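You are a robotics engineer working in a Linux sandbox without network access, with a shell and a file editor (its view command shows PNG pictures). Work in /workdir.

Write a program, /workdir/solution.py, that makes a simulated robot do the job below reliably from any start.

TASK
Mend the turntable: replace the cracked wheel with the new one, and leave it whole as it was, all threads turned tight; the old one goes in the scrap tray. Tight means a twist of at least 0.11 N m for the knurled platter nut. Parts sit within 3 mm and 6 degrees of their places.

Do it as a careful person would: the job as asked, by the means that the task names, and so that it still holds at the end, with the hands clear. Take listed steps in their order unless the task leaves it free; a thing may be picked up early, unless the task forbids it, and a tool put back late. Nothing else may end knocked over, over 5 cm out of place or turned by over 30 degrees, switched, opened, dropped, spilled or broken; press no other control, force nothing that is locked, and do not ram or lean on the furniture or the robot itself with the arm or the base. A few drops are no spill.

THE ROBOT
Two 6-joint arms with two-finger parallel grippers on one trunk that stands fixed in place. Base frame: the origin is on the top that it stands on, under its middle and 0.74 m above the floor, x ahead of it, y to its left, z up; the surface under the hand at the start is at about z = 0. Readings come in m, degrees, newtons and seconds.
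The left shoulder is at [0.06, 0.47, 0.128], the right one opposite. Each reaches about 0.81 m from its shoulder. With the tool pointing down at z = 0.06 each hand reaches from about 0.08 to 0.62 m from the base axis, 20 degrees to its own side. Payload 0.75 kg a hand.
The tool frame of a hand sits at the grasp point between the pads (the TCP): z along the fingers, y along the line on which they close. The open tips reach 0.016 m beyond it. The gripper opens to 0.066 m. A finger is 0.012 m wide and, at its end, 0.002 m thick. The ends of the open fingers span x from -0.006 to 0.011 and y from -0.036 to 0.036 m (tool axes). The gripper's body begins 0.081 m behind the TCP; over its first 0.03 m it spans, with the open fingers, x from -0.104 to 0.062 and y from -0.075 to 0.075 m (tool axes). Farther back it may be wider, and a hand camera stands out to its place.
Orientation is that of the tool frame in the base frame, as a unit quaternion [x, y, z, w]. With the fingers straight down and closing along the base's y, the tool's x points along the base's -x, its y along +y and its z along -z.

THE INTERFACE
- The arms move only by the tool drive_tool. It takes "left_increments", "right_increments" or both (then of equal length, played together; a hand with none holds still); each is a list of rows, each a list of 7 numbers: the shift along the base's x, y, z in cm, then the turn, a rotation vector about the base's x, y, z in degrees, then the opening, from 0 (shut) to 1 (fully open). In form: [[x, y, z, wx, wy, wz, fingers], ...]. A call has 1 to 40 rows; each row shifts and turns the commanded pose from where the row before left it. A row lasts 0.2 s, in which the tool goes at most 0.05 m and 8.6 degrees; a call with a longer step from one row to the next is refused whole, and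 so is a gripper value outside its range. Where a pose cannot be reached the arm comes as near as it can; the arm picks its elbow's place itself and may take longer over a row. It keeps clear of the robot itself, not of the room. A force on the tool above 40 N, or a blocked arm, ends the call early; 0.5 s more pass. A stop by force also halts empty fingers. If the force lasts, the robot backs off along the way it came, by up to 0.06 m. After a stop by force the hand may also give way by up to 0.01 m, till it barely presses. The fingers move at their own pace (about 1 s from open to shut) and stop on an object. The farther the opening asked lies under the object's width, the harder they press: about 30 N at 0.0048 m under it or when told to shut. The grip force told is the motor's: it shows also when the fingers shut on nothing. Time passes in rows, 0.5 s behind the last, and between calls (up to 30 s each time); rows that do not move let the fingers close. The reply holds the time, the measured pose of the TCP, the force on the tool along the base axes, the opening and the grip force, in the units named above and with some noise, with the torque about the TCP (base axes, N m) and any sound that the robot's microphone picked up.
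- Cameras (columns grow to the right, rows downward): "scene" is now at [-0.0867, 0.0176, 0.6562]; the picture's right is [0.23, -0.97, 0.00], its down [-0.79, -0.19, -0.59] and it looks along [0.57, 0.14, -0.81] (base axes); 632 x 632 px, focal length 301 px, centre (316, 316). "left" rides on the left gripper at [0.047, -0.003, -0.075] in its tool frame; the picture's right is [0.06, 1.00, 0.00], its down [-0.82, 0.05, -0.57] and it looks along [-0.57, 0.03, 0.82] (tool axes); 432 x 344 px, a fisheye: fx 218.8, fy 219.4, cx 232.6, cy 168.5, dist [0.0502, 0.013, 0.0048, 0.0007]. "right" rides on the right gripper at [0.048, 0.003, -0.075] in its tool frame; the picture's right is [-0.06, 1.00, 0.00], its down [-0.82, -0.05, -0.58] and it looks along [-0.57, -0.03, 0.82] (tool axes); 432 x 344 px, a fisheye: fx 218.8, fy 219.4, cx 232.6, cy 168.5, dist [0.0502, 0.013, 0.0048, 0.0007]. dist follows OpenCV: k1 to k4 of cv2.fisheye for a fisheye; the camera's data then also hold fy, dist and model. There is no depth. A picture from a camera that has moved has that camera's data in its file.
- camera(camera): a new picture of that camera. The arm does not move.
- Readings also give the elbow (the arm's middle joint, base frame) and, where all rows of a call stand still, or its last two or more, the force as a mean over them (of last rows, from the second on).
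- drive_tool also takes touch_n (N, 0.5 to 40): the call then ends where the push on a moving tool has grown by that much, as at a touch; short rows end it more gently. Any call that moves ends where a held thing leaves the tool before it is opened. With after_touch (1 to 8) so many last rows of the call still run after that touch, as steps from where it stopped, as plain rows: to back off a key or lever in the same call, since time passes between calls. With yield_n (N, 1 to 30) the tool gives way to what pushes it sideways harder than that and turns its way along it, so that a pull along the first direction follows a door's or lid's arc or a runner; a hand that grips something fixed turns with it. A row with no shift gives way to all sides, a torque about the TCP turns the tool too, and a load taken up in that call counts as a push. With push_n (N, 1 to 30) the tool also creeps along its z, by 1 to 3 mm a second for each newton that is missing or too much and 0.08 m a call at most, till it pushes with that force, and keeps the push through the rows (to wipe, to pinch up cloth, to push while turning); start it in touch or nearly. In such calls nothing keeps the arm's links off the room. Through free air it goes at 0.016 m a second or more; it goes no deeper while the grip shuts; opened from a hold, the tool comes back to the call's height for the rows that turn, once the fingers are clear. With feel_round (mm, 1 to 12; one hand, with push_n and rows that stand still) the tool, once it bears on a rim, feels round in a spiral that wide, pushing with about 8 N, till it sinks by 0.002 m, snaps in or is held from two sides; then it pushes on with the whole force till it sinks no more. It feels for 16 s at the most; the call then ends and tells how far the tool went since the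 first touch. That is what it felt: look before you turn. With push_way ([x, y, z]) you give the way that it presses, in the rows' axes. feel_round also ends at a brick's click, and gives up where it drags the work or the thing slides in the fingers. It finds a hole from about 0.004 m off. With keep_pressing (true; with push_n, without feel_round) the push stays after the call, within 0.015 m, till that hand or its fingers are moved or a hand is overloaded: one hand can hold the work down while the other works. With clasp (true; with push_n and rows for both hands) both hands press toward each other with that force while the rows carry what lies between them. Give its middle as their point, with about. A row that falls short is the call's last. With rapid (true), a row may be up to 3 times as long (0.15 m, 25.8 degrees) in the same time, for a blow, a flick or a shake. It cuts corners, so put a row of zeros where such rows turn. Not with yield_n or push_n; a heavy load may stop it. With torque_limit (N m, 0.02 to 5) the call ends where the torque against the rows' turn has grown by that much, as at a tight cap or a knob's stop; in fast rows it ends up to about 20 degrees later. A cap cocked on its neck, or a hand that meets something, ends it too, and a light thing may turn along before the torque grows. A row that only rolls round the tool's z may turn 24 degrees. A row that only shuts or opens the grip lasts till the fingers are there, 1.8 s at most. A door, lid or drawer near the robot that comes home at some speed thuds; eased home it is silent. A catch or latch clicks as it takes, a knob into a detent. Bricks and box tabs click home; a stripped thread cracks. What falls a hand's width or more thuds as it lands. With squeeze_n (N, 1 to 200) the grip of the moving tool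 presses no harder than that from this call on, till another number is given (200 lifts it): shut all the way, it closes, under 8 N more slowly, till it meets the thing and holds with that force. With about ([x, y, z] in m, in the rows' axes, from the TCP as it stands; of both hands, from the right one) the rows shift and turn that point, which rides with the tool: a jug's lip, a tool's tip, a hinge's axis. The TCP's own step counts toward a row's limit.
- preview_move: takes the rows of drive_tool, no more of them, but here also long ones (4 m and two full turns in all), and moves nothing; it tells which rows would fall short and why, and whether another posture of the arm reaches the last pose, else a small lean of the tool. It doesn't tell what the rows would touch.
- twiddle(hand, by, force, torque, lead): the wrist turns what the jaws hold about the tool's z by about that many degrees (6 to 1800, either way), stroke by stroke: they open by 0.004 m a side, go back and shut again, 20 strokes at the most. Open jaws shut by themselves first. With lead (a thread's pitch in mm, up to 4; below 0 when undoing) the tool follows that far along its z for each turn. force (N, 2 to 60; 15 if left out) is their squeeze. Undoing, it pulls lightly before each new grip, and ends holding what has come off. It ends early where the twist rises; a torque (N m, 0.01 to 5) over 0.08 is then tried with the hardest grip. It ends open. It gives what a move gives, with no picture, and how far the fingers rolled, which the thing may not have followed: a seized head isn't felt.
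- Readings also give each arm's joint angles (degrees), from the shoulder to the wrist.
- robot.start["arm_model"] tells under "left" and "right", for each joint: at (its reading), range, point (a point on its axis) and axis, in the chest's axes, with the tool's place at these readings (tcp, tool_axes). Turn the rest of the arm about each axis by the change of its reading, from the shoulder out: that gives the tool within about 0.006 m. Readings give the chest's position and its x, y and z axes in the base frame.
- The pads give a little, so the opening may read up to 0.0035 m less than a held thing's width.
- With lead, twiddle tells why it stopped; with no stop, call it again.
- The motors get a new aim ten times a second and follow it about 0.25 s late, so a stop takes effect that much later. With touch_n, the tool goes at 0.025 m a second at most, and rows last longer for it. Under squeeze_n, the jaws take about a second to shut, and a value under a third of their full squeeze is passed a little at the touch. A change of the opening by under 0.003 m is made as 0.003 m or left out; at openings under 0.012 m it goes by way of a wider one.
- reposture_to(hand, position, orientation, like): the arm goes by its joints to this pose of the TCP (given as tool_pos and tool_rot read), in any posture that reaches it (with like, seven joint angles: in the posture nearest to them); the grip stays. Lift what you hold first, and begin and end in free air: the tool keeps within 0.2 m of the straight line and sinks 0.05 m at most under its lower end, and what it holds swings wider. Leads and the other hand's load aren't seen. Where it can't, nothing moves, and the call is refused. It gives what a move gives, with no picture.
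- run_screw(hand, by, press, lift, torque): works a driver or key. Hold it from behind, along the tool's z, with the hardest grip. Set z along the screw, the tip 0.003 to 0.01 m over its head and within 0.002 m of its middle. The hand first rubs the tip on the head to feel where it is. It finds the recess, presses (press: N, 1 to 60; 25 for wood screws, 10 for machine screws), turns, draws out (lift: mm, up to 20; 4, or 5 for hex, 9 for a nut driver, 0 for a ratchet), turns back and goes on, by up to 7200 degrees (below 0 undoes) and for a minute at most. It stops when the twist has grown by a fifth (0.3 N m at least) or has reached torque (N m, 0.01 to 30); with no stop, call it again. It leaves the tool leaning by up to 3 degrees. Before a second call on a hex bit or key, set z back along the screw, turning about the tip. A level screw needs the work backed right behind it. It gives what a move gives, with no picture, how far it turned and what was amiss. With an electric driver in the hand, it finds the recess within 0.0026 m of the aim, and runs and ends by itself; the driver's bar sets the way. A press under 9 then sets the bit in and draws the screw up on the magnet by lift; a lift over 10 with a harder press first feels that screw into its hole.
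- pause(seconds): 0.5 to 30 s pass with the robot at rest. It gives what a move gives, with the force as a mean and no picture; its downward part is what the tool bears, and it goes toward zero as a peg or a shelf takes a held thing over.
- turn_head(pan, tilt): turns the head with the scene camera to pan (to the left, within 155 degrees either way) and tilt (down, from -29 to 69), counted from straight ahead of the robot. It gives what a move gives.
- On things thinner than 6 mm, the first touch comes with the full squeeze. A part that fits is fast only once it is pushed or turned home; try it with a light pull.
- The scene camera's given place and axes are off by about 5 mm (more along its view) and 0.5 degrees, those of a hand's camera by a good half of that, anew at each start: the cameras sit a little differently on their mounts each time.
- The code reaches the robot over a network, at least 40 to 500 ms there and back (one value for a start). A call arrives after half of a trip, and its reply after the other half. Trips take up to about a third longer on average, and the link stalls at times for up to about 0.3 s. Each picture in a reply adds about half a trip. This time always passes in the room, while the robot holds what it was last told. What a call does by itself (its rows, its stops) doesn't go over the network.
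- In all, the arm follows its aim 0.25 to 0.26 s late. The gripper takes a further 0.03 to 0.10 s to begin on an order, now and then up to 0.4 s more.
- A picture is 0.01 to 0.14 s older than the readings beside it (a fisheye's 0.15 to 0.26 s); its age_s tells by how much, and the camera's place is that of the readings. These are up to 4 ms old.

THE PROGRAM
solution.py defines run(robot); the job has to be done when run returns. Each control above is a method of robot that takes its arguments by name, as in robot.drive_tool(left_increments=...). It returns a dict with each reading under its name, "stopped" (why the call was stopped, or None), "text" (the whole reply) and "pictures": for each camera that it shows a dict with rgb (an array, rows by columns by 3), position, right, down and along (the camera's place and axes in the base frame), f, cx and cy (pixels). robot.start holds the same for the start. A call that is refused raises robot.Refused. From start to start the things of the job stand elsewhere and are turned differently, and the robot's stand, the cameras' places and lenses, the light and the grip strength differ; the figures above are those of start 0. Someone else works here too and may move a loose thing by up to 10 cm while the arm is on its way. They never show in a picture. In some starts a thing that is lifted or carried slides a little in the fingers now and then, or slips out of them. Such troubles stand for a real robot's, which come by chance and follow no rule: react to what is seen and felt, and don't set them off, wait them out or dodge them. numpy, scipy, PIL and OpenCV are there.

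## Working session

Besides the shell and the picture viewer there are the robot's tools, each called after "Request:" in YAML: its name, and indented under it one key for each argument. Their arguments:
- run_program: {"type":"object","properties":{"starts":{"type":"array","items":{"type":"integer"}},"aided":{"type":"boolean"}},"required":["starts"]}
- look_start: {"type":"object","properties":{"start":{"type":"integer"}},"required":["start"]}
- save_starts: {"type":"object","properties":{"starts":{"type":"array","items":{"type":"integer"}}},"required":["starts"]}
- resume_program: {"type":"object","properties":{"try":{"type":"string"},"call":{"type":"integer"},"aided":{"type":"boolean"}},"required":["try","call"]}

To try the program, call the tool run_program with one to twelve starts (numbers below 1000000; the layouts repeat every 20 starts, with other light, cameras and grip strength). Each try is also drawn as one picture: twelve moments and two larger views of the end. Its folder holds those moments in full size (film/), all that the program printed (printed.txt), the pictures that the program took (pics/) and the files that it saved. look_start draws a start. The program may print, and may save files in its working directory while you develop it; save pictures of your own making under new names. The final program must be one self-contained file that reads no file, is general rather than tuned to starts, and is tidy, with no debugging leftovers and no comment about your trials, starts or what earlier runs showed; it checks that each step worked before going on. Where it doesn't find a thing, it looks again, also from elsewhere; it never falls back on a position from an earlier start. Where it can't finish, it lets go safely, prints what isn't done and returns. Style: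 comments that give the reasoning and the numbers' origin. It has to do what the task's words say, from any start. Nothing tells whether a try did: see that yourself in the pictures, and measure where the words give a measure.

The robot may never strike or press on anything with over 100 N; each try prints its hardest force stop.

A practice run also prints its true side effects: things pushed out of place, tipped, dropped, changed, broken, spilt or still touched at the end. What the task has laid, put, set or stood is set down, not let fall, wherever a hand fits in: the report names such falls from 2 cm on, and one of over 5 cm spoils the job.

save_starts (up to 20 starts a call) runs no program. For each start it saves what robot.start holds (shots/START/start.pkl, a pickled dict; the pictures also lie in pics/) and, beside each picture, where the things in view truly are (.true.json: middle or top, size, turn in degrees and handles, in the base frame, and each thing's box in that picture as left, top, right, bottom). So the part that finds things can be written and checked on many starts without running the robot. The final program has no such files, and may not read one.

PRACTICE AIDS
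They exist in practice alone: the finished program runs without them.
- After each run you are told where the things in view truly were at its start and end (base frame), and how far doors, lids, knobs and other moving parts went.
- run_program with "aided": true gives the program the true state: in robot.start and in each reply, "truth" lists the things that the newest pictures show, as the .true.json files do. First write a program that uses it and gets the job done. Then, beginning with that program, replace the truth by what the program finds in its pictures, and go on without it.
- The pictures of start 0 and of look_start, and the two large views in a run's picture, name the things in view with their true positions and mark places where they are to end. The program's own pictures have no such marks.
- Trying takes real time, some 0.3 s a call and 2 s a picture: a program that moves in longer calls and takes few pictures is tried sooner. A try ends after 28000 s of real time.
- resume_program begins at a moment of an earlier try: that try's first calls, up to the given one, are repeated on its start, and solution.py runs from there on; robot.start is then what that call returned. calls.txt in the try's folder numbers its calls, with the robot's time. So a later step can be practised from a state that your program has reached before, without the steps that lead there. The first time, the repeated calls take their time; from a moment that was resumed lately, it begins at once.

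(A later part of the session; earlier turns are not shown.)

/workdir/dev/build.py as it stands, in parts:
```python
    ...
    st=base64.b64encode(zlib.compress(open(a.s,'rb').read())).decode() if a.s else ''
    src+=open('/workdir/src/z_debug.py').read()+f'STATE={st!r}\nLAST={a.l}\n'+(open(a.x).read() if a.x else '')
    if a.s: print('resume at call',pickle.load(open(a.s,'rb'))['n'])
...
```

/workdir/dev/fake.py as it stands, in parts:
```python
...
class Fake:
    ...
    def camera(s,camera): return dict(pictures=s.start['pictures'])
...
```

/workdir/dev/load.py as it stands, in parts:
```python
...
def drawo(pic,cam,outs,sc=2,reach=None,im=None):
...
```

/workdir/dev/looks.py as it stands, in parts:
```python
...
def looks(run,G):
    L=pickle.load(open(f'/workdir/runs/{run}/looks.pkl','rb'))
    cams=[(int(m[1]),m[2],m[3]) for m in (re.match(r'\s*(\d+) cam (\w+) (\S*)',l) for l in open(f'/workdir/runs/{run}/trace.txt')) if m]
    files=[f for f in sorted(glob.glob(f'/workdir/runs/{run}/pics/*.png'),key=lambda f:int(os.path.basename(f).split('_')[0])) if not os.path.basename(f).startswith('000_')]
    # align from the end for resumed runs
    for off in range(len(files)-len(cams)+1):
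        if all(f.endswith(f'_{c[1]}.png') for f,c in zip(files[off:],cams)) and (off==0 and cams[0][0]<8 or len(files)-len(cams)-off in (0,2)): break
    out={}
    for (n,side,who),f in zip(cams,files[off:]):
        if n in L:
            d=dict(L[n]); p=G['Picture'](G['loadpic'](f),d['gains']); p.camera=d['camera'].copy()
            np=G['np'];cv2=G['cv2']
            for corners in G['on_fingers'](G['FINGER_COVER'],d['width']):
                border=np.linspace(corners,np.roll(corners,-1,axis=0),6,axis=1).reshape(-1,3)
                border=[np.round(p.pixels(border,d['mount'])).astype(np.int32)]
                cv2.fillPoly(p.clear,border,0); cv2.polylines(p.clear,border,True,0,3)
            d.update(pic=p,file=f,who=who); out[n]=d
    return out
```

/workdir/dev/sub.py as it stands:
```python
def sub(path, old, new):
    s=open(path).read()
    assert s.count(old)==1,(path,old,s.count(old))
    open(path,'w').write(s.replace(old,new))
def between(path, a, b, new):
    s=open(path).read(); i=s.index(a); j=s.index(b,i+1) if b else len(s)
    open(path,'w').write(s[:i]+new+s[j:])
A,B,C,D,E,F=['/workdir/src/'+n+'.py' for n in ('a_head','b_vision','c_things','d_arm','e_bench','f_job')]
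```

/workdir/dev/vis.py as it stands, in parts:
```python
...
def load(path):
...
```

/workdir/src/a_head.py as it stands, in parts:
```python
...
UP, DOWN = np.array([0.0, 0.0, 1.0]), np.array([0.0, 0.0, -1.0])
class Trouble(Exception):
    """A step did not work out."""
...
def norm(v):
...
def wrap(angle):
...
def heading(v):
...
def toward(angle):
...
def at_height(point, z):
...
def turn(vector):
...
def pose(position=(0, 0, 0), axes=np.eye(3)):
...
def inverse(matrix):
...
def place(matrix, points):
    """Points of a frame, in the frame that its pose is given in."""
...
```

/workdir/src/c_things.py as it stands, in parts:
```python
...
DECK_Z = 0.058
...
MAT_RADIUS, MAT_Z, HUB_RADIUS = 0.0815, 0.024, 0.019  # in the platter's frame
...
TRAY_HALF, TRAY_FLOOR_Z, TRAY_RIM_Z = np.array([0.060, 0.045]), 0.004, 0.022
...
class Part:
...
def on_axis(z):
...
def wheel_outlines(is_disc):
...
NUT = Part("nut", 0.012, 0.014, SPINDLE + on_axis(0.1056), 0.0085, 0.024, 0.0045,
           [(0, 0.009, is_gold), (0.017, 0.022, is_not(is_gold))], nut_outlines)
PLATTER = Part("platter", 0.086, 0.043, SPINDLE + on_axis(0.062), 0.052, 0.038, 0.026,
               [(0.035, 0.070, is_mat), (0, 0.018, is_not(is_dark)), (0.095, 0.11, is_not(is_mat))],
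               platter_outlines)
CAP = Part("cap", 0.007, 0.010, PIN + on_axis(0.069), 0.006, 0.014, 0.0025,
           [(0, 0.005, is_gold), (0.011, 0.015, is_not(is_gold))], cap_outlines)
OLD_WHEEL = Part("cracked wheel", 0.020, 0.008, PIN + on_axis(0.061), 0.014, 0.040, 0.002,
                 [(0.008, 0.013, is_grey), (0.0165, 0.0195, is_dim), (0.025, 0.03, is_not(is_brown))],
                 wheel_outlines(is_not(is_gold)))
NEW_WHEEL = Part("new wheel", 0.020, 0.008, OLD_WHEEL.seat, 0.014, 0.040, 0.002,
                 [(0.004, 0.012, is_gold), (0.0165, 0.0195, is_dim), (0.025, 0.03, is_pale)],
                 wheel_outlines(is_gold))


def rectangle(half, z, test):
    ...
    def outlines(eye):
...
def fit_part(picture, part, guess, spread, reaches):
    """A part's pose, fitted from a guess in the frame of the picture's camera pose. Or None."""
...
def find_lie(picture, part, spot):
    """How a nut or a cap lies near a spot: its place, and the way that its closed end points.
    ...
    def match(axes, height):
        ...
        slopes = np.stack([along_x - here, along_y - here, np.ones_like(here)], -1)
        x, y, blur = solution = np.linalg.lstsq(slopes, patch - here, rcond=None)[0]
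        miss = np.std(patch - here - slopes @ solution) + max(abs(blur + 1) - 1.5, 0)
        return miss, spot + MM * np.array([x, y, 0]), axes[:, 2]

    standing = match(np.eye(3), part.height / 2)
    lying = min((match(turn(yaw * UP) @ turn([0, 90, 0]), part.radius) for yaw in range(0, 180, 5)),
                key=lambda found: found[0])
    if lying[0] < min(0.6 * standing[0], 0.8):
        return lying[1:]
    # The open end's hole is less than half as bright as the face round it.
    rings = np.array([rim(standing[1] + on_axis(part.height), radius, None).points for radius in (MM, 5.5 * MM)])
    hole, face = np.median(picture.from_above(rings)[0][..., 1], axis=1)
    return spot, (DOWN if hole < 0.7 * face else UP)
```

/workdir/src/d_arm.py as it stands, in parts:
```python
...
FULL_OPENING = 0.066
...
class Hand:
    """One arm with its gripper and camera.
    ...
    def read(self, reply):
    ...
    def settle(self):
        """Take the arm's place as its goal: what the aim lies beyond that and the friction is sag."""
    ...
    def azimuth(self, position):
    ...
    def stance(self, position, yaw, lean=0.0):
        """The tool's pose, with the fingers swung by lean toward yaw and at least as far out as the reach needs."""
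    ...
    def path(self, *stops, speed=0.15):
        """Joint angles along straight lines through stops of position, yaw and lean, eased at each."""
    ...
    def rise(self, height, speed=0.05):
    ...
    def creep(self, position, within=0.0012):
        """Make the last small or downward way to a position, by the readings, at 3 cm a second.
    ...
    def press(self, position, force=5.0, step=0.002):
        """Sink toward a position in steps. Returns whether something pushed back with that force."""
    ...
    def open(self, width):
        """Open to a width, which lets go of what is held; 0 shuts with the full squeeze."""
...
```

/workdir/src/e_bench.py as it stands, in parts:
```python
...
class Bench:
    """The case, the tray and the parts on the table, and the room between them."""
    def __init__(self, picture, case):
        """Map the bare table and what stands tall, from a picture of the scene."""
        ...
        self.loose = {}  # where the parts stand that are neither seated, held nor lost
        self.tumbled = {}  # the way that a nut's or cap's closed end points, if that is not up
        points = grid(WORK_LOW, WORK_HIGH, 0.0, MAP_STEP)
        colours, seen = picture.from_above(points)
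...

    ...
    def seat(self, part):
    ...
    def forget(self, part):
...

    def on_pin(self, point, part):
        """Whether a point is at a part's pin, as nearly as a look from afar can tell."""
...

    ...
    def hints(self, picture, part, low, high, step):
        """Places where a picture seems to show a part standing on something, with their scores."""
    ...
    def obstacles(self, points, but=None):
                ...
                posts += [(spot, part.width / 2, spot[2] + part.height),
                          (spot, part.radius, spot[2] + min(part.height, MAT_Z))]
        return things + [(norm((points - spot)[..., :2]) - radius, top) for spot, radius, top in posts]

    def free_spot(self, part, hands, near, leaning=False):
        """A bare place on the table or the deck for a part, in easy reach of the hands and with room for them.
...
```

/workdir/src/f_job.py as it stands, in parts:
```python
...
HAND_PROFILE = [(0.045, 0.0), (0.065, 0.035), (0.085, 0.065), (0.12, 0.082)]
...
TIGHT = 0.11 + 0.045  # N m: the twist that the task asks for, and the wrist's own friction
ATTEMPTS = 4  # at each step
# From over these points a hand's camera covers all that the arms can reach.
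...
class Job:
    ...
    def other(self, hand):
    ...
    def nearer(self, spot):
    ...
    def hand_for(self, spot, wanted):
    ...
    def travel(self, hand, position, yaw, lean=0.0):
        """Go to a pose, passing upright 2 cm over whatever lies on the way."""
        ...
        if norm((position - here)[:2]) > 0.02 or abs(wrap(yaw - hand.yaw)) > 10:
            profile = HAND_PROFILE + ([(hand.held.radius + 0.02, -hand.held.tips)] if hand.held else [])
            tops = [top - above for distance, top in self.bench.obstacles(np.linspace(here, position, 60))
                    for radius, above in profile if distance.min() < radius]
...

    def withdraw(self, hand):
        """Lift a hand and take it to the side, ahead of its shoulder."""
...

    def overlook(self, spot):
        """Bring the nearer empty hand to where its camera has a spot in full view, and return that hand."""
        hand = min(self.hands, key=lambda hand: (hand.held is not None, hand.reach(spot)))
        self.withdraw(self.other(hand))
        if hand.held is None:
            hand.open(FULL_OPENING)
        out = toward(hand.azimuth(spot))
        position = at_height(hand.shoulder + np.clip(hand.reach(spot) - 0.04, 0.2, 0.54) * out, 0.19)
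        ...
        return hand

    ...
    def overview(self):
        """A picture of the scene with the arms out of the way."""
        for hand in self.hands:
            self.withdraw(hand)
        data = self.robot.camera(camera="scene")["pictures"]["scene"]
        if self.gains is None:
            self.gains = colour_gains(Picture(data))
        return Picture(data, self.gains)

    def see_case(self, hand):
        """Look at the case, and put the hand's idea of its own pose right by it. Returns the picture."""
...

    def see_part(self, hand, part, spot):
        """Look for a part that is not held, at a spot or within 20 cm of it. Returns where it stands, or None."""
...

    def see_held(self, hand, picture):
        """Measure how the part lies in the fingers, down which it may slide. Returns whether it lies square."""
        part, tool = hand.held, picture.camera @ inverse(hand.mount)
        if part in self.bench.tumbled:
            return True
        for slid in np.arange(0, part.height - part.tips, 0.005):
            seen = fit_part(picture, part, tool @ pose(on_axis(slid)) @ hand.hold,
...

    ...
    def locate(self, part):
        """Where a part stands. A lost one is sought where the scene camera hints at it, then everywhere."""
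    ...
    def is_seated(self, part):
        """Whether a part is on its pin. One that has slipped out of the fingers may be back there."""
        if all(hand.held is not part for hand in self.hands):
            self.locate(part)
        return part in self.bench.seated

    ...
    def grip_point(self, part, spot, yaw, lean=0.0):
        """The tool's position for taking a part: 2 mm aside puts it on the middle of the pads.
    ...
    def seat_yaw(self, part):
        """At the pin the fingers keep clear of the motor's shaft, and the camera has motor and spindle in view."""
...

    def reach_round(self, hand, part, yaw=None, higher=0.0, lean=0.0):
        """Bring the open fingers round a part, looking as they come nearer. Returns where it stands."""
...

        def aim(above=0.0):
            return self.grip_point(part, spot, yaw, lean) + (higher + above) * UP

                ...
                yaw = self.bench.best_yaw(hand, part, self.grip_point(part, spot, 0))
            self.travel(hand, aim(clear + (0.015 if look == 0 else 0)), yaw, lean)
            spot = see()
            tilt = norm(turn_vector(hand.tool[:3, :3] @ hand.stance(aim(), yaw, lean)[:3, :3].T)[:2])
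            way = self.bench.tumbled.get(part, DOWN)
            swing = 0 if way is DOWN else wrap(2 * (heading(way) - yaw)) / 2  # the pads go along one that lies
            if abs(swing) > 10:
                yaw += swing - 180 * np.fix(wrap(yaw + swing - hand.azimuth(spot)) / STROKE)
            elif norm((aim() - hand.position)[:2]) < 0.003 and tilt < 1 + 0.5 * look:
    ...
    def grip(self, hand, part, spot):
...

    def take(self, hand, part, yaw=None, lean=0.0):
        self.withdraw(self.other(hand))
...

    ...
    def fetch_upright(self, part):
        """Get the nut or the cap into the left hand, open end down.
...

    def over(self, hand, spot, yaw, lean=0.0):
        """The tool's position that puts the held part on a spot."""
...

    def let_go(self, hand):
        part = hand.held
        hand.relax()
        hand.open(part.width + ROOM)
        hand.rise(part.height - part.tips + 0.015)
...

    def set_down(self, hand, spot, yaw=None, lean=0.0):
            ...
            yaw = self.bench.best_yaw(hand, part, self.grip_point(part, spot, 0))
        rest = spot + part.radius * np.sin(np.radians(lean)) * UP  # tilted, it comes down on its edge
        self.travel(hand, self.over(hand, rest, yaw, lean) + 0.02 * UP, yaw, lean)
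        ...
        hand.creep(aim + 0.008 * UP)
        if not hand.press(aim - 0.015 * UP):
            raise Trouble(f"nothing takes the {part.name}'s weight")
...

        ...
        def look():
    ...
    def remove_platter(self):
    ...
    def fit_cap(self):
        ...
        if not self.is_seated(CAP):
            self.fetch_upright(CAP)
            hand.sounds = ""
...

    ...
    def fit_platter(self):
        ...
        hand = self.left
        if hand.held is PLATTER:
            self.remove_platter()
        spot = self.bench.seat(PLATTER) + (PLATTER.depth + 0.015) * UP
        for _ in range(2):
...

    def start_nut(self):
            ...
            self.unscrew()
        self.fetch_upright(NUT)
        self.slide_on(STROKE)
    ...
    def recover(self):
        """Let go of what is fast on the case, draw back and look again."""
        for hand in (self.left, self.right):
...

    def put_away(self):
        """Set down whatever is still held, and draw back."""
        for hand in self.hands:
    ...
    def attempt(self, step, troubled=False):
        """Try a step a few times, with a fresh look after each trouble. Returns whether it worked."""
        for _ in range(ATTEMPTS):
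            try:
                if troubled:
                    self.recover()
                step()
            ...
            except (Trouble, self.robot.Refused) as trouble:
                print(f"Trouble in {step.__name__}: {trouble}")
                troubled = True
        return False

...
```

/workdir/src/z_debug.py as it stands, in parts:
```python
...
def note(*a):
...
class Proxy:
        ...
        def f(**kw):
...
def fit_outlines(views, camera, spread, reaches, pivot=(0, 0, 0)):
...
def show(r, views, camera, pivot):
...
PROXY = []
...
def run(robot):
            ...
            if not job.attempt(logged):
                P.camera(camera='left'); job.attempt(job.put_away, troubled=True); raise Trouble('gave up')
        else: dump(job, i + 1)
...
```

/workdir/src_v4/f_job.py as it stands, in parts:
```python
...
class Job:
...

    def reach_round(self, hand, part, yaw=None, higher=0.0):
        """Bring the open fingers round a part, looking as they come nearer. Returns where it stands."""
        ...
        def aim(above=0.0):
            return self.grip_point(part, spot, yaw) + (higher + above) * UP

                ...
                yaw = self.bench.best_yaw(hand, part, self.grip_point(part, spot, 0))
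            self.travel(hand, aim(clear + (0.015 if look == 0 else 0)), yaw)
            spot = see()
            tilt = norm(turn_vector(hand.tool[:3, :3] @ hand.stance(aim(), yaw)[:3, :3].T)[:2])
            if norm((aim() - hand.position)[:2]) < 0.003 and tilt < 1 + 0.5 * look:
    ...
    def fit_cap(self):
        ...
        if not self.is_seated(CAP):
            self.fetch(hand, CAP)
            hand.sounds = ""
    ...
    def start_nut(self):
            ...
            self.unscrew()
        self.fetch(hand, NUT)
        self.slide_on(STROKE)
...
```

View /workdir/pics/m.png

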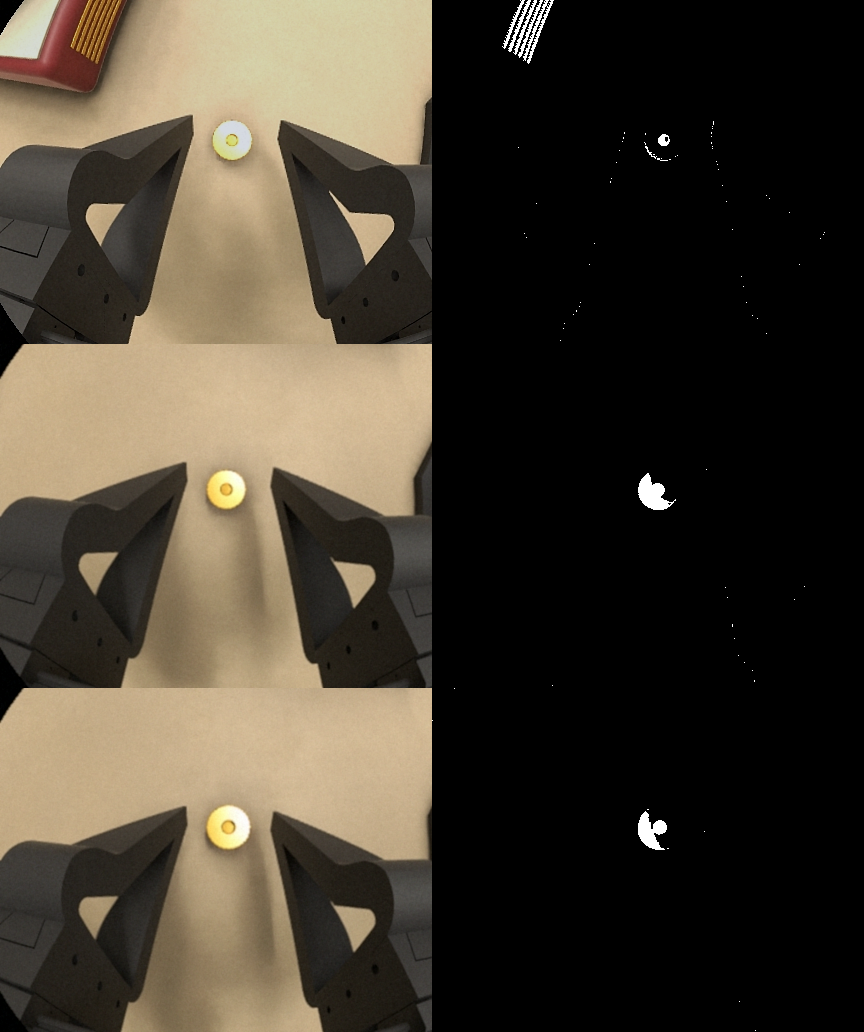

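```bash
cd /workdir && cat > dev/t_tilt.py <<'E'
exec(open('/workdir/dev/load.py').read())
from looks import looks
import time
run='025_start3913'
L=looks(run,globals()); st=pickle.load(open(f'/workdir/runs/{run}/state_2.pkl','rb'))
b=Bench.__new__(Bench); b.__dict__.update(st['bench']); P={p.name:p for p in (NUT,PLATTER,CAP,OLD_WHEEL,NEW_WHEEL)}
b.seated=[OLD_WHEEL,CAP]; b.loose={P[k]:v for k,v in b.loose.items()}; b.bare=b.bare/1000; b.tall=b.tall/1000
def tilt(picture,part,spot):
    out=[]
    for swing in [np.zeros(3)]+[25*toward(a) for a in range(0,360,60)]:
        middle=pose(on_axis(MAT_Z)); guess=pose(spot)@middle@pose(axes=turn(swing))@inverse(middle)
        fit=fit_outlines([(picture,part.outlines)],inverse(guess)@picture.camera,(0.01,0.01,0.02,15,15,0.01),(24,14,8,4,2,2),on_axis(MAT_Z))
        out.append(fit)
    return out
ims=[]
for n in sorted(L):
    if n<100 or n>175: continue
    p=L[n]['pic']; s=p.camera[:3,3]
    hs=b.hints(p,PLATTER,s-.25,s+.25,.004)
    for g,sc in hs:
        t=time.time(); fs=tilt(p,PLATTER,g); f=max(fs,key=lambda f:f.points); T=p.camera@inverse(f.camera)
        print(n,L[n]['side'],g*1000,round(sc,2),[x.points for x in fs],round(f.share,2),place(T,on_axis(.0215))*1000,round(np.degrees(np.arccos(T[2,2]))),round(heading(T[:3,2])),round(time.time()-t,2))
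        if f.points>40 and len(ims)<4: ims.append(drawo(p,f.camera,PLATTER.outlines(f.camera[:3,3]),2,2))
cv2.imwrite('/workdir/pics/m.png',np.vstack([np.hstack(ims[:2]),np.hstack(ims[2:4])]))
E
python3 dev/t_tilt.py
```

```text
102 left [381.88 318.36   0.  ] 0.52 [11, 5, 9, 10, 10, 9, 11] 0.08 [378.7  328.19  46.89] 11 115 0.11
102 left [440.46 277.74   0.  ] 0.61 [12, 9, 11, 38, 13, 11, 7] 0.23 [414.7  273.3   12.34] 73 23 0.12
102 left [458.88 175.77   0.  ] 0.49 [17, 39, 37, 41, 10, 11, 2] 0.22 [445.9  145.54  32.42] 49 3 0.14
102 left [267.84 185.14  58.  ] 0.54 [8, 17, 10, 11, 10, 44, 26] 0.34 [277.62 196.71  59.07] 46 -169 0.25
102 left [320.74 243.57  58.  ] 0.9 [143, 140, 144, 144, 137, 141, 141] 0.86 [314.17 246.74  89.28] 22 105 0.2
102 left [341.16 134.04  58.  ] 0.49 [10, 25, 22, 12, 12, 13, 11] 0.38 [322.93 122.72  74.13] 42 -65 0.11
102 left [268.93 188.82  58.  ] 0.53 [17, 23, 9, 12, 11, 38, 23] 0.29 [274.68 200.58  77.18] 52 -170 0.11
102 left [319.3  245.12  58.  ] 0.93 [143, 142, 143, 145, 142, 140, 141] 0.86 [314.17 246.74  89.29] 22 105 0.13
102 left [340.17 137.95  58.  ] 0.5 [11, 25, 23, 11, 13, 12, 12] 0.39 [322.05 124.48  76.13] 42 -65 0.12
106 left [432.1  282.41   0.  ] 0.6 [7, 8, 10, 38, 12, 12, 14] 0.22 [407.56 277.57  16.28] 74 25 0.11
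106 left [455.13 184.15   0.  ] 0.47 [3, 18, 27, 49, 12, 10, 6] 0.27 [418.34 188.45  17.13] 29 10 0.11
106 left [451.69 210.78   0.  ] 0.46 [8, 7, 37, 52, 13, 8, 4] 0.28 [424.25 215.6    7.66] 36 28 0.11
106 left [270.78 188.3   58.  ] 0.54 [18, 21, 3, 11, 9, 44, 26] 0.31 [282.41 210.24  67.39] 42 -174 0.11
106 left [319.99 244.47  58.  ] 0.9 [149, 145, 148, 144, 141, 143, 150] 0.89 [314.21 246.92  88.86] 22 105 0.12
106 left [341.34 134.87  58.  ] 0.49 [12, 23, 22, 10, 12, 10, 12] 0.32 [327.03 122.48  73.16] 42 -63 0.11
106 left [270.22 190.69  58.  ] 0.53 [17, 32, 8, 11, 10, 45, 23] 0.31 [282.5  209.58  66.55] 42 -174 0.11
106 left [319.41 245.65  58.  ] 0.93 [146, 147, 143, 146, 150, 145, 145] 0.89 [314.21 246.92  88.86] 22 105 0.13
106 left [340.72 139.51  58.  ] 0.49 [12, 22, 26, 10, 14, 12, 14] 0.33 [327.55 131.51  83.17] 42 -59 0.12
119 left [464.37 261.31   0.  ] 0.46 [11, 11, 11, 12, 13, 12, 10] 0.14 [470.19 257.92  32.61] 16 26 0.24
123 left [285.34 173.01  58.  ] 0.51 [23, 28, 2, 19, 16, 24, 22] 0.15 [261.49 165.11  91.53] 41 -110 0.21
123 left [282.13 180.48  58.  ] 0.49 [25, 44, 1, 19, 17, 26, 42] 0.32 [327.12 195.35  43.9 ] 63 -178 0.17
127 left [420.61 272.79   0.  ] 0.46 [16, 22, 10, 34, 14, 15, 11] 0.2 [415.78 288.94  22.55] 59 27 0.11
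127 left [424.61 268.79   0.  ] 0.46 [26, 20, 8, 35, 24, 12, 24] 0.21 [421.32 281.36  25.75] 56 23 0.12
127 left [458.65 221.11   0.  ] 0.53 [28, 20, 32, 32, 29, 22, 23] 0.17 [466.57 227.49  23.31] 13 6 0.12
127 left [318.25 236.56  58.  ] 0.89 [129, 124, 126, 125, 126, 128, 126] 0.88 [313.02 246.12  88.45] 23 106 0.13
127 left [316.44 238.16  58.  ] 0.93 [129, 124, 126, 125, 126, 128, 126] 0.88 [313.02 246.12  88.45] 23 106 0.12
148 right [ 261.86 -634.76    0.  ] 0.81 [17, 22, 19, 15, 16, 11, 19] 0.12 [ 264.1  -650.05    2.49] 26 -86 0.11
152 right [ 291.27 -636.42    0.  ] 0.78 [19, 20, 17, 14, 14, 16, 17] 0.11 [ 283.58 -647.26    1.7 ] 32 -94 0.11
165 left [240.96 290.37   0.  ] 0.59 [8, 3, 6, 4, 9, 10, 8] 0.1 [236.74 302.28  65.98] 20 148 0.11
165 left [381.64 318.92   0.  ] 0.52 [12, 10, 9, 11, 13, 11, 4] 0.09 [369.63 326.78  55.76] 27 97 0.11
165 left [439.99 279.48   0.  ] 0.6 [8, 9, 9, 37, 11, 12, 7] 0.22 [414.78 273.74  13.22] 73 22 0.11
165 left [461.31 174.43   0.  ] 0.5 [11, 28, 39, 33, 11, 12, 10] 0.21 [448.12 179.07  11.06] 58 -21 0.12
165 left [267.65 187.24  58.  ] 0.53 [10, 19, 5, 13, 16, 41, 28] 0.32 [278.54 198.37  60.4 ] 46 -169 0.13
165 left [320.69 244.15  58.  ] 0.89 [139, 136, 137, 136, 138, 135, 140] 0.83 [314.49 247.15  89.11] 23 105 0.13
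165 left [342.61 134.28  58.  ] 0.5 [8, 27, 25, 10, 14, 12, 11] 0.39 [325.93 121.62  72.32] 42 -65 0.13
165 left [267.67 185.34  58.  ] 0.52 [4, 17, 11, 13, 15, 40, 17] 0.3 [278.47 200.45  63.22] 47 -170 0.11
165 left [319.6  244.93  58.  ] 0.92 [140, 135, 137, 138, 138, 135, 138] 0.83 [314.49 247.15  89.12] 23 105 0.13
165 left [340.46 138.61  58.  ] 0.49 [10, 24, 25, 9, 13, 11, 13] 0.32 [327.12 129.49  80.71] 42 -63 0.11
169 left [240.85 290.09   0.  ] 0.59 [9, 5, 4, 1, 9, 7, 9] 0.09 [231.9  297.33  63.67] 14 143 0.12
169 left [431.19 283.49   0.  ] 0.6 [13, 10, 11, 38, 12, 11, 12] 0.22 [407.96 279.08  14.08] 75 25 0.11
169 left [457.94 181.37   0.  ] 0.49 [30, 35, 40, 34, 16, 11, 11] 0.22 [448.57 191.4    7.66] 60 -14 0.11
169 left [452.01 213.43   0.  ] 0.46 [15, 15, 36, 41, 11, 15, 16] 0.25 [440.94 223.43  12.95] 64 -2 0.11
169 left [269.77 184.5   58.  ] 0.53 [6, 26, 8, 15, 13, 38, 29] 0.31 [277.48 191.19  70.76] 49 -164 0.11
169 left [320.03 244.13  58.  ] 0.88 [133, 131, 131, 131, 131, 135, 131] 0.8 [314.28 247.21  89.19] 22 105 0.13
169 left [344.34 135.34  58.  ] 0.49 [3, 25, 27, 13, 12, 12, 14] 0.36 [328.59 128.96  80.34] 42 -61 0.18
169 left [270.27 187.34  58.  ] 0.52 [2, 26, 10, 15, 10, 38, 27] 0.31 [277.12 193.34  72.35] 50 -165 0.17
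169 left [319.5 244.8  58. ] 0.93 [134, 132, 131, 131, 131, 135, 130] 0.8 [314.28 247.21  89.19] 22 105 0.18
169 left [341.74 138.79  58.  ] 0.48 [10, 21, 25, 11, 13, 10, 12] 0.34 [328.24 128.91  80.39] 42 -61 0.12
169 left [352.01 145.36  58.  ] 0.46 [10, 24, 25, 9, 11, 10, 11] 0.29 [333.25 136.94  90.26] 42 -51 0.11
173 left [582.78 835.87   0.  ] 0.57 [7, 10, 14, 46, 46, 8, 8] 0.25 [579.4  771.92   4.84] 73 89 0.11
```

```bash
cd /workdir && cp -r src src_v5 && python3 - <<'E'
import sys; sys.path.insert(0,'dev')
from sub import *
s=open(C).read()
s+='''

def find_tilt(picture, part, spot, way):
    """A platter or wheel that has come to rest aslant near a spot: its place and its axis. Or None.

    The place is that of a level one that the fingers would take at the same point.
    """
    grasp = on_axis(part.tips)
    fits = [fit_outlines([(picture, part.outlines)],
                         inverse(pose(spot + grasp, turn(swing)) @ pose(-grasp)) @ picture.camera,
                         (0.01, 0.01, 0.02, 15, 15, 0.01), (24, 14, 8, 4, 2, 2), grasp)
            for swing in [np.degrees(np.cross(UP, way))] + [25 * toward(yaw) for yaw in (0, 90, 180, 270)]]
    fit = max(fits, key=lambda fit: fit.points)
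    if fit.share < 0.6 or fit.points < 40:  # with so much freedom, stray edges reach a share of 0.4
        return None
    seen = picture.camera @ inverse(fit.camera)
    # The steeper it lies, the higher the fingertips have to stay over its raised side.
    higher = 0.8 * (part.height - part.tips) * norm(seen[:2, 2])
    return place(seen, grasp + on_axis(higher)) - grasp, seen[:3, 2]
'''
open(C,'w').write(s)

sub(E, '''        self.tumbled = {}  # the way that a nut's or cap's closed end points, if that is not up
''','''        self.tumbled = {}  # the way that a part's top points, if that is not up
''')
sub(E, '''    def on_pin(self''','''    def slant(self, part):
        """How far a tumbled part's edge stands above and below its middle."""
        return part.radius * norm(self.tumbled.get(part, UP)[:2])

    def on_pin(self''')
sub(E, "(spot, part.radius, spot[2] + min(part.height, MAT_Z))]", "(spot, part.radius, spot[2] + min(part.height, MAT_Z) + self.slant(part))]")

sub(F, '''            profile = HAND_PROFILE + ([(hand.held.radius + 0.02, -hand.held.tips)] if hand.held else [])
''','''            part = hand.held
            profile = HAND_PROFILE + ([(part.radius + 0.02, -part.tips - self.bench.slant(part))] if part else [])
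''')
between(F, "    def overlook(self", "        out = toward(hand.azimuth(spot))", '''    def overlook(self, spot):
        """Bring the nearer hand to where its camera has a spot in full view, and return that hand."""
        hand = self.nearer(spot)
        self.withdraw(self.other(hand))
        hand.open(FULL_OPENING)
''')
between(F, "    def see_part(self", "    def see_held(self", '''    def see_standing(self, hand, picture, part, guess):
        """Note a part's place if it stands level near a guess. Returns whether it does."""
        # The part's size in the picture gives the hand's height, but on the dark mat its foot does not show.
        on_mat = guess[2] not in (0.0, TRAY_FLOOR_Z, DECK_Z, part.seat[2])
        spread = (0.005, 0.005, 0.0002 if on_mat else 0.004, 1, 1, 0.01)
        seen = fit_part(picture, part, pose(guess), spread, (24 if part is PLATTER else 10, 10, 6, 4, 2, 2))
        if seen is None or abs(guess[2] - seen[2, 3]) > 0.012:
            return False
        if self.bench.on_pin(guess, part):
            self.bench.seated.append(part)
        else:
            hand.shift[2] += guess[2] - seen[2, 3]
            self.bench.loose[part] = at_height(seen[:3, 3], guess[2])
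        return True

    def see_part(self, hand, part, spot):
        """Look for a part that is not held, at a spot or within 20 cm of it. Returns where it stands, or None."""
        bench = self.bench
        if part in bench.seated:
            self.see_case(hand)
            return bench.spot(part)
        picture = hand.look()
        hints = bench.hints(picture, part, spot - 0.2, spot + 0.2, 0.004 if part is PLATTER else 0.0015)
        guesses = sorted((guess for guess, _ in hints), key=lambda guess: norm(guess - spot))
        if part in bench.loose:
            guesses.append(bench.loose.pop(part))
        way_before = bench.tumbled.pop(part, UP)
        for guess in guesses:
            found, way = find_lie(picture, part, guess) if part in SMALL_PARTS else (guess, UP)
            if way is not UP:
                bench.loose[part], bench.tumbled[part] = found, way
                return found
            if self.see_standing(hand, picture, part, guess):
                return bench.spot(part)
        for guess in [] if part in SMALL_PARTS else guesses:
            aslant = find_tilt(picture, part, guess, way_before)
            if aslant is not None:
                bench.loose[part], bench.tumbled[part] = aslant
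                break
        return bench.spot(part)

''')
sub(F, '''        if part in self.bench.tumbled:
            return True
''','''        if part in self.bench.tumbled:
            return False
''')
sub(F, '''        if all(hand.held is not part for hand in self.hands):
            self.locate(part)
        return part in''','''        self.locate(part)
        return part in''')
sub(F, "yaw=None, higher=0.0, lean=0.0):", "yaw=None, higher=0.0):")
sub(F, "self.grip_point(part, spot, yaw, lean) + (higher", "self.grip_point(part, spot, yaw) + (higher")
sub(F, "(0.015 if look == 0 else 0)), yaw, lean)", "(0.015 if look == 0 else 0)), yaw)")
sub(F, "hand.stance(aim(), yaw, lean)", "hand.stance(aim(), yaw)")
sub(F, '''            way = self.bench.tumbled.get(part, DOWN)
            swing = 0 if way is DOWN else wrap(2 * (heading(way) - yaw)) / 2  # the pads go along one that lies
            if abs(swing) > 10:
''','''            way = self.bench.tumbled.get(part, UP)
            swing = wrap(2 * (heading(way) - yaw)) / 2  # the pads have to lie along the part's axis
            if abs(swing) * norm(way[:2]) > 8:
''')
between(F, "    def take(self", "    def over(self", '''    def lift(self, hand, part, spot):
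        seated = part in self.bench.seated
        self.grip(hand, part, spot)
        self.bench.forget(part)
        hand.rise(0.012 + part.depth * seated)

    def take(self, hand, part, yaw=None):
        self.withdraw(self.other(hand))
        self.lift(hand, part, self.reach_round(hand, part, self.seat_yaw(part) if part in self.bench.seated else yaw))

    def fetch(self, hand, part):
        """Get a part squarely into a hand. If it is too far or lies askew, it is set down and taken anew."""
        for _ in range(3):
            if all(h.held is not part for h in self.hands):
                self.take(self.hand_for(self.locate(part), hand), part)
            holder = hand if hand.held is part else self.other(hand)
            if holder is hand and part in SMALL_PARTS and part in self.bench.tumbled:
                self.stand_up(hand, part)
            if self.see_held(holder, holder.look()) and holder is hand:
                return
            between_arms = at_height(self.left.shoulder + self.right.shoulder, 0) / 2 + [0.2, 0, 0]
            near = hand.position if holder is hand else between_arms
            self.set_down(holder, self.bench.free_spot(part, {hand, holder}, near))
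        raise Trouble(f"the {part.name} does not lie square in the fingers")

    def stand_up(self, hand, part):
        """Tip a tumbled nut or cap a quarter turn at a time, by setting it down with the hand leaning.

        From its side it falls on an end beyond 36 degrees, from an end on its side beyond 60. The
        hand leans sideways, for outward its wrist would come straight.
        """
        spot = self.bench.free_spot(part, [hand], hand.position, leaning=True)
        yaw = hand.azimuth(spot) + 90
        for _ in range(5):
            if self.bench.tumbled[part] is DOWN:
                self.set_down(hand, spot, yaw)
                seen = self.reach_round(hand, part, yaw)  # leaning back, the camera would look into the glare
                self.travel(hand, self.grip_point(part, seen, yaw, -30), yaw, -30)
                self.lift(hand, part, seen)
            self.set_down(hand, spot, yaw, 47)  # any farther, and the camera would touch down
            self.take(hand, part, yaw)
            if part not in self.bench.tumbled:
                return
        raise Trouble(f"the {part.name} cannot be stood up")

''')
between(F, "        rest = spot + part.radius", "        if not hand.press(aim - 0.015", '''        # Tilted, it comes down on its edge first.
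        early = max(self.bench.slant(part), part.radius * np.sin(np.radians(lean)))
        self.travel(hand, self.over(hand, spot, yaw, lean) + (early + 0.02) * UP, yaw, lean)
        self.see_held(hand, hand.look())
        aim = self.over(hand, spot, yaw, lean)
        hand.creep(aim + (early + 0.008) * UP)
''')
sub(F, "self.fetch_upright(CAP)", "self.fetch(hand, CAP)")
sub(F, "self.fetch_upright(NUT)", "self.fetch(hand, NUT)")
sub(F, '''        if hand.held is PLATTER:
            self.remove_platter()
''','')
sub(F, '''"""Let go of what is fast on the case, draw back and look again."""''', '''"""Let go of what is fast on the case, look again, set down whatever else is held, and draw back."""''')
between(F, "\n    def put_away(self", "        for _ in range(ATTEMPTS)", '''        for hand in self.hands:
            if hand.held:
                self.set_down(hand, self.bench.free_spot(hand.held, [hand], hand.position))
                self.withdraw(hand)

    def attempt(self, step):
        """Try a step a few times, with a fresh start after each trouble. Returns whether it worked."""
''')
sub(F, '''        for _ in range(ATTEMPTS):
            try:
                if troubled:
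''','''        for troubles in range(ATTEMPTS):
            try:
                if troubles:
''')
sub(F, '''                print(f"Trouble in {step.__name__}: {trouble}")
                troubled = True
''','''                print(f"Trouble in {step.__name__}: {trouble}")
''')
sub(F, "job.attempt(job.put_away, troubled=True)", "job.attempt(job.recover)")
sub(C, '''                 wheel_outlines(is_gold))
''','''                 wheel_outlines(is_gold))
SMALL_PARTS = (NUT, CAP)  # these can come to rest on their sides
''')
sub('/workdir/src/z_debug.py', "job.attempt(job.put_away, troubled=True)", "job.attempt(job.recover)")
E
python3 dev/lint.py; grep -n "def find_lie" -A40 src/c_things.py | tail -12
```

```text
unused ['_', '__init__', 'run']
deck_outlines {'eye'}
tray_outlines {'eye'}
long [] 1743
237-        return lying[1:]
238-    # The open end's hole is less than half as bright as the face round it.
239-    rings = np.array([rim(standing[1] + on_axis(part.height), radius, None).points for radius in (MM, 5.5 * MM)])
240-    hole, face = np.median(picture.from_above(rings)[0][..., 1], axis=1)
241-    return spot, (DOWN if hole < 0.7 * face else UP)
242-
243-
244-def find_tilt(picture, part, spot, way):
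245-    """A platter or wheel that has come to rest aslant near a spot: its place and its axis. Or None.
246-
247-    The place is that of a level one that the fingers would take at the same point.
248-    """
```

```bash
cd /workdir && python3 - <<'E'
import sys; sys.path.insert(0,'dev')
from sub import *
sub(C, "    return spot, (DOWN if hole < 0.7 * face else UP)\n", "    return standing[1], (DOWN if standing[0] < 1.0 and hole < 0.7 * face else UP)\n")
E
cat > /tmp/l2.py <<'E'
exec(open('/workdir/dev/load.py').read())
from looks import looks
import re,os,inspect
src=open('/workdir/src/c_things.py').read()
f=src[src.index('def find_lie'):src.index('def find_tilt')].replace('def find_lie','def find_lie2').replace("    if lying[0] <","    DBG[:]=[standing[0],lying[0]]\n    if lying[0] <").replace("    return standing[1], (","    DBG.append(hole/face)\n    return standing[1], (")
DBG=[]; exec(f)
rows=[]
for run in sorted(os.listdir('/workdir/runs')):
    if run[:3] not in ('020','025') or not os.path.exists(f'/workdir/runs/{run}/looks.pkl'): continue
    L=looks(run,globals()); n=None; tilt=0
    for l in open(f'/workdir/runs/{run}/trace.txt'):
        m=re.match(r'\s*(\d+) cam',l)
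        if m: n=int(m[1])
        m=re.match(r'\s+TRUTH .* nut \(.*\) (\S+) (\S+)',l)
        if m: tilt=float(m[2])
        m=re.match(r'\s+part (cap|nut) \[([^\]]*)\] in tool \[([^\]]*)\](.*)',l)
        if m and n in L:
            s=np.array(m[2].split(),float)/1000; t=np.array(m[3].split(),float)
            if not (s[2]<0.06 or abs(s[2]-.086)<.001): continue
            DBG[:]=[]; r=find_lie2(L[n]['pic'],NUT if m[1]=='nut' else CAP,s)
            if (m[1]=='nut' and tilt>150) or (m[1]=='cap' and r[1] is not UP) or (m[1]=='nut' and tilt<30 and r[1] is not UP):
                print(run[-4:],n,m[1],tilt if m[1]=='nut' else '',int(s[2]*1000),int(t[2]),np.array(DBG),'UP' if r[1] is UP else 'DOWN' if r[1] is DOWN else 'SIDE',((r[0]-s)*1000)[:2])
E
python3 /tmp/l2.py | awk '{printf "%s | ", $0; if (NR%2==0) print ""}' | sed -E 's/ +/ /g'
```

```text
2409 76 nut 180.0 86 101 [1.32 0.75] SIDE [ 0.18 -0.31] | 2409 80 nut 180.0 86 64 [1.25 1.51 0.47] UP [-2.3 1.61] | 
2409 84 nut 180.0 86 43 [1.49 1.38 0.41] UP [-1.27 1.09] | 2409 88 nut 180.0 86 38 [1.61 1.37 0.75] UP [0.33 0.02] | 
2409 91 nut 180.0 86 25 [1.82 1.35 0.74] UP [-1.09 0.67] | 2409 104 nut 180.0 86 52 [1.21 1.53 0.63] UP [ 0.3 -0.86] | 
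2409 107 nut 180.0 86 44 [1.55 1.42 0.63] UP [-0.79 0.63] | 2409 109 nut 178.0 86 24 [1.66 1.36 0.4 ] UP [-0.76 0.41] | 
2409 122 nut 180.0 86 53 [1.15 1.66 0.36] UP [ 0.58 -0.31] | 2409 125 nut 180.0 86 42 [1.52 1.36 0.9 ] UP [-0.64 0.5 ] | 
3505 78 nut 178.0 86 108 [0.44 1.18 0.28] DOWN [-0.53 1.01] | 3505 82 nut 178.0 86 56 [2.01 2.48 0.34] UP [-1.65 0.66] | 
3505 85 nut 178.0 86 23 [3.92 3.79 0.52] UP [-1.75 0.61] | 3505 429 nut 178.0 0 191 [0.4 0.87 0.18] DOWN [-1.04 0.38] | 
3505 433 nut 178.0 0 51 [0.59 2.12 0.46] DOWN [ 0.7 -1.51] | 3505 436 nut 178.0 0 41 [0.53 2.14 0.28] DOWN [-0.33 0.29] | 
3505 439 nut 178.0 0 23 [0.52 2.28 0.35] DOWN [ 0.02 -0.13] | 3708 77 nut 180.0 86 103 [1.08 0.75 0.34] UP [ 0.61 -1.15] | 
3708 81 nut 180.0 86 63 [1.21 1.43 0.61] UP [-2.62 0.17] | 3708 84 nut 180.0 86 42 [1.36 1.55 0.65] UP [-0.47 0.11] | 
3708 86 nut 178.0 86 23 [1.77 1.22 0.38] UP [-0.76 -0.09] | 3708 197 cap 58 51 [1. 0.42] SIDE [-0.04 -0.09] | 
3708 200 cap 58 19 [1.33 0.55] SIDE [0.49 0.28] | 3708 353 cap 58 50 [1.1 0.41] SIDE [ 0.61 -0.58] | 
3708 356 cap 58 38 [1.17 0.4 ] SIDE [-0.78 0.89] | 3708 372 cap 58 130 [0.63 0.27] SIDE [-0.39 0.43] | 
3708 376 cap 58 53 [1.21 0.39] SIDE [-1.23 1.38] | 3708 379 cap 58 35 [1.34 0.31] SIDE [ 0.78 -0.43] | 
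3708 382 cap 58 25 [1.36 0.36] SIDE [-2.21 1.83] | 3913 76 nut 180.0 86 103 [0.89 0.8 0.33] DOWN [ 1.06 -1.98] | 
3913 80 nut 180.0 86 63 [1.28 1.36 0.48] UP [-1.35 1.42] | 3913 83 nut 180.0 86 45 [1.51 1.44 0.64] UP [-0.69 1.15] | 
3913 98 nut 180.0 86 110 [1.12 0.62] SIDE [-2.59 5.37] | 3913 103 nut 180.0 86 50 [2.05 2.13 0.46] UP [ 1.49 -1.25] | 
3913 106 nut 180.0 86 41 [1.54 1.5 0.55] UP [-0.22 0.04] | 3913 110 nut 178.0 86 24 [1.78 1.44 0.64] UP [-0.79 0.54] | 
3913 124 nut 180.0 86 54 [1.15 1.61 0.58] UP [ 0.41 -0.44] | 3913 127 nut 180.0 86 43 [1.52 1.46 0.41] UP [-0.42 0.83] | 
4015 137 cap 58 51 [1.04 0.35] SIDE [-0.17 -0.06] | 4015 140 cap 58 20 [1.17 0.37] SIDE [-1.25 -0.1 ] | 
4015 231 cap 58 52 [1.28 0.32] SIDE [-0.11 -0.03] | 4015 234 cap 58 38 [1.21 0.36] SIDE [-0.52 0.57] | 
4015 236 cap 58 23 [1.18 0.43] SIDE [-0.94 1.23] | 4015 292 cap 0 50 [0.39 1.29 0.4 ] DOWN [ 0.16 -0. ] | 
4015 295 cap 0 40 [0.62 1.08 0.48] DOWN [ 0.04 -1.1 ] | 4015 297 cap 0 17 [0.51 1.27 0.49] DOWN [0.06 2.6 ] | 
4015 351 cap 0 50 [0.43 1.09 0.44] DOWN [0.03 1.11] | 4015 355 cap 0 36 [0.56 1.03 0.5 ] DOWN [0.06 0.03] | 
4015 358 cap 0 20 [0.6 1.25 0.54] DOWN [-0. 0.19] | 2001 77 nut 180.0 86 102 [1.05 0.87 0.38] UP [ 0.47 -1.01] | 
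2001 81 nut 180.0 86 56 [1.27 1.45 0.24] UP [ 0.11 -0.98] | 2001 83 nut 180.0 86 24 [1.69 2.1 0.25] UP [ 0.17 -1.7 ] | 
2001 429 nut 179.0 0 57 [0.57 2.14 0.54] DOWN [0.33 0.27] | 2001 431 nut 179.0 0 24 [0.52 2.33 0.27] DOWN [0.22 0.08] | 
2001 452 nut 180.0 0 50 [0.2 3.01 0.64] DOWN [-0.01 0.16] | 2001 454 nut 180.0 0 22 [0.76 3.68 0.63] DOWN [0.35 0.26] | 
2409 78 nut 180.0 86 101 [1.17 0.71 0.73] UP [ 2.2 -1.97] | 2409 82 nut 180.0 86 57 [1.21 1.43 0.55] UP [ 0.98 -0.77] | 
2409 86 nut 180.0 86 22 [2.51 2.88 0.57] UP [ 1.77 -1.25] | 2409 419 nut 180.0 0 59 [] UP [0. 0.] | 
2409 422 nut 180.0 0 39 [0.68 2.11 0.42] DOWN [ 1.19 -0.06] | 2409 424 nut 180.0 0 23 [0.53 2.3 0.61] DOWN [ 0.57 -0.06] | 
2409 450 nut 180.0 0 49 [2.25 1.96 0.81] UP [1.45 1.37] | 2409 453 nut 180.0 0 37 [5.46 5.06 1.06] UP [3.91 1.51] | 
2409 456 nut 180.0 0 22 [5.84 4.93 0.9 ] UP [3.05 1.4 ] | 2612 77 nut 178.0 86 103 [0.69 0.96 0.27] DOWN [ 0.64 -0.32] | 
2612 81 nut 178.0 86 57 [0.85 1.97 0.41] DOWN [ 0.54 -0.46] | 2612 83 nut 178.0 86 24 [0.92 2.27 0.18] DOWN [ 0.82 -0.23] | 
2612 412 nut 179.0 0 55 [0.6 1.79 0.32] DOWN [0.85 0.38] | 2612 416 nut 179.0 0 41 [0.59 2.07 0.27] DOWN [-0.02 0.21] | 
2612 418 nut 179.0 0 25 [0.77 2.1 0.39] DOWN [0.01 0.2 ] | 2612 439 nut 180.0 0 49 [0.72 2.7 0.73] UP [0.33 0.29] | 
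2612 445 nut 180.0 0 22 [2.59 2.59 0.75] UP [1.63 0.54] | 2714 538 nut 179.0 0 49 [3.02 2.26 0.8 ] UP [2.38 1.89] | 
2714 554 nut 179.0 0 190 [0.34 0.85 0.49] DOWN [0.59 0.49] | 2714 558 nut 179.0 0 56 [0.6 2.01 0.5 ] DOWN [0.57 0.24] | 
2714 561 nut 179.0 0 42 [0.56 2.1 0.16] DOWN [ 0.24 -0. ] | 2714 564 nut 179.0 0 23 [0.74 2.24 0.55] DOWN [0.01 0.15] | 
2714 586 nut 180.0 0 50 [2.7 1.93 0.79] UP [2.02 1.75] | 3302 448 nut 180.0 0 49 [1.54 2.04 0.74] UP [0.6 1.25] | 
3302 451 nut 180.0 0 38 [3.48 2.69 0.8 ] UP [2.19 1.51] | 3302 454 nut 180.0 0 21 [5.38 4.25 0.88] UP [2.9 1.4] | 
3708 77 nut 180.0 86 101 [1.23 0.72] SIDE [-0. 0.] | 3708 81 nut 180.0 86 57 [1.1 1.63 0.56] UP [0.98 0.28] | 
3708 83 nut 180.0 86 23 [2.04 2.54 0.66] UP [1.7 0.55] | 3708 411 nut 180.0 0 55 [0.7 2. 0.4] DOWN [ 0.62 -0.13] | 
3708 413 nut 180.0 0 23 [0.47 2.38 0.27] DOWN [-0.25 0.48] | 3708 449 nut 180.0 0 188 [0.34 0.91 0.12] DOWN [ 1.12 -0.24] | 
3708 455 nut 180.0 0 57 [0.62 2.03 0.28] DOWN [-0.34 0.43] | 3708 458 nut 180.0 0 22 [0.4 2.38 0.37] DOWN [-0.35 0.4 ] | 
3708 491 nut 180.0 0 188 [0.27 1.03 0.41] DOWN [ 0.95 -0.09] | 3708 508 nut 180.0 0 190 [0.26 0.99 0.67] DOWN [0.46 0.31] | 
3708 512 nut 180.0 0 58 [0.67 2.01 0.7 ] UP [-0.3 0.44] | 3708 515 nut 180.0 0 24 [0.54 2.31 0.28] DOWN [-0.22 0.13] | 
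3708 538 nut 179.0 0 49 [2.89 2.22 0.74] UP [2.54 1.2 ] | 
```

```bash
cd /workdir && sed -e "s/^            if (m\[1\]=='nut' and tilt>150).*/            if len(DBG)==3: rows.append((m[1],tilt if m[1]=='nut' else -1,DBG[0],DBG[2],run,n))\n            if 0:/" /tmp/l2.py > /tmp/l3.py && cat >> /tmp/l3.py <<'E'
up=np.array([r[2:4] for r in rows if r[0]=='nut' and r[1]<30]); print('nut up',len(up),np.percentile(up[:,0],[0,50,95,100]),np.sort(up[:,1])[:8])
c=[r for r in rows if r[0]=='cap']; print(len(c),sorted([(round(float(r[3]),2),round(float(r[2]),2),r[4][-4:],r[5]) for r in c])[:16])
E
python3 /tmp/l3.py
```

```text
nut up 65 [0.23 0.39 0.59 1.51] [0.93 0.94 0.96 0.97 0.97 0.98 0.98 0.98]
79 [(0.4, 0.39, '4015', 292), (0.44, 0.43, '4015', 351), (0.48, 0.62, '4015', 295), (0.49, 0.51, '4015', 297), (0.5, 0.56, '4015', 355), (0.54, 0.6, '4015', 358), (0.9, 0.27, '3302', 321), (0.94, 0.23, '3302', 293), (0.95, 0.25, '3505', 334), (0.96, 0.35, '3403', 354), (0.97, 0.24, '3505', 303), (0.97, 0.26, '3505', 331), (0.98, 0.24, '4015', 259), (0.98, 0.32, '3403', 351), (0.99, 0.25, '3606', 359), (1.0, 0.22, '2612', 321)]
```

```bash
cd /workdir && python3 - <<'E'
import sys; sys.path.insert(0,'dev')
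from sub import *
sub(C, "hole < 0.7 * face", "hole < 0.8 * face")
sub(C, "The open end's hole is less than half as bright as the face round it.", "The open end's hole is at most 0.7 times as bright as the face round it; a closed end gives over 0.9.")
sub(F, "ATTEMPTS = 4", "ATTEMPTS = 5")
E
cat > dev/x_plat.py <<'E'
# dev only: let go of the platter on purpose during its carry, to test the recovery
PLAN = {}
def plan(job):
    if not PLAN:
        rng = np.random.default_rng(int(abs(job.robot.start['left_force'][0] * 1e3 + job.robot.start['left_tool_pos'][0] * 1e5 + job.robot.start['right_torque'][1] * 1e6)))
        PLAN['far'] = rng.uniform(0.015, 0.17); print('PLAN', round(PLAN['far'], 3))
    return PLAN
_play = Hand.play
def play2(h, rows, **o):
    job = PROXY[0].job
    if h.held is PLATTER and not o and plan(job)['far']:
        d = norm((h.position + np.cumsum([r[:3] for r in rows], axis=0) - job.bench.seat(PLATTER))[:, :2])
        if d.max() > PLAN['far']:
            k = int(np.argmax(d > PLAN['far'])); PLAN['far'] = None
            _play(h, rows[:k + 1]); part = h.held
            note('INJECT drop', round(d[k] * 1000)); h.open(part.width + 0.008); h.open(0); h.settle()
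            raise Trouble(f'the {part.name} has slipped out of the fingers')
    return _play(h, rows, **o)
Hand.play = play2
def extra(job): job.overview()
E
python3 dev/lint.py; python3 dev/build.py -l 3 -x dev/x_plat.py
```

```text
unused ['_', '__init__', 'run']
deck_outlines {'eye'}
tray_outlines {'eye'}
long [] 1743
```

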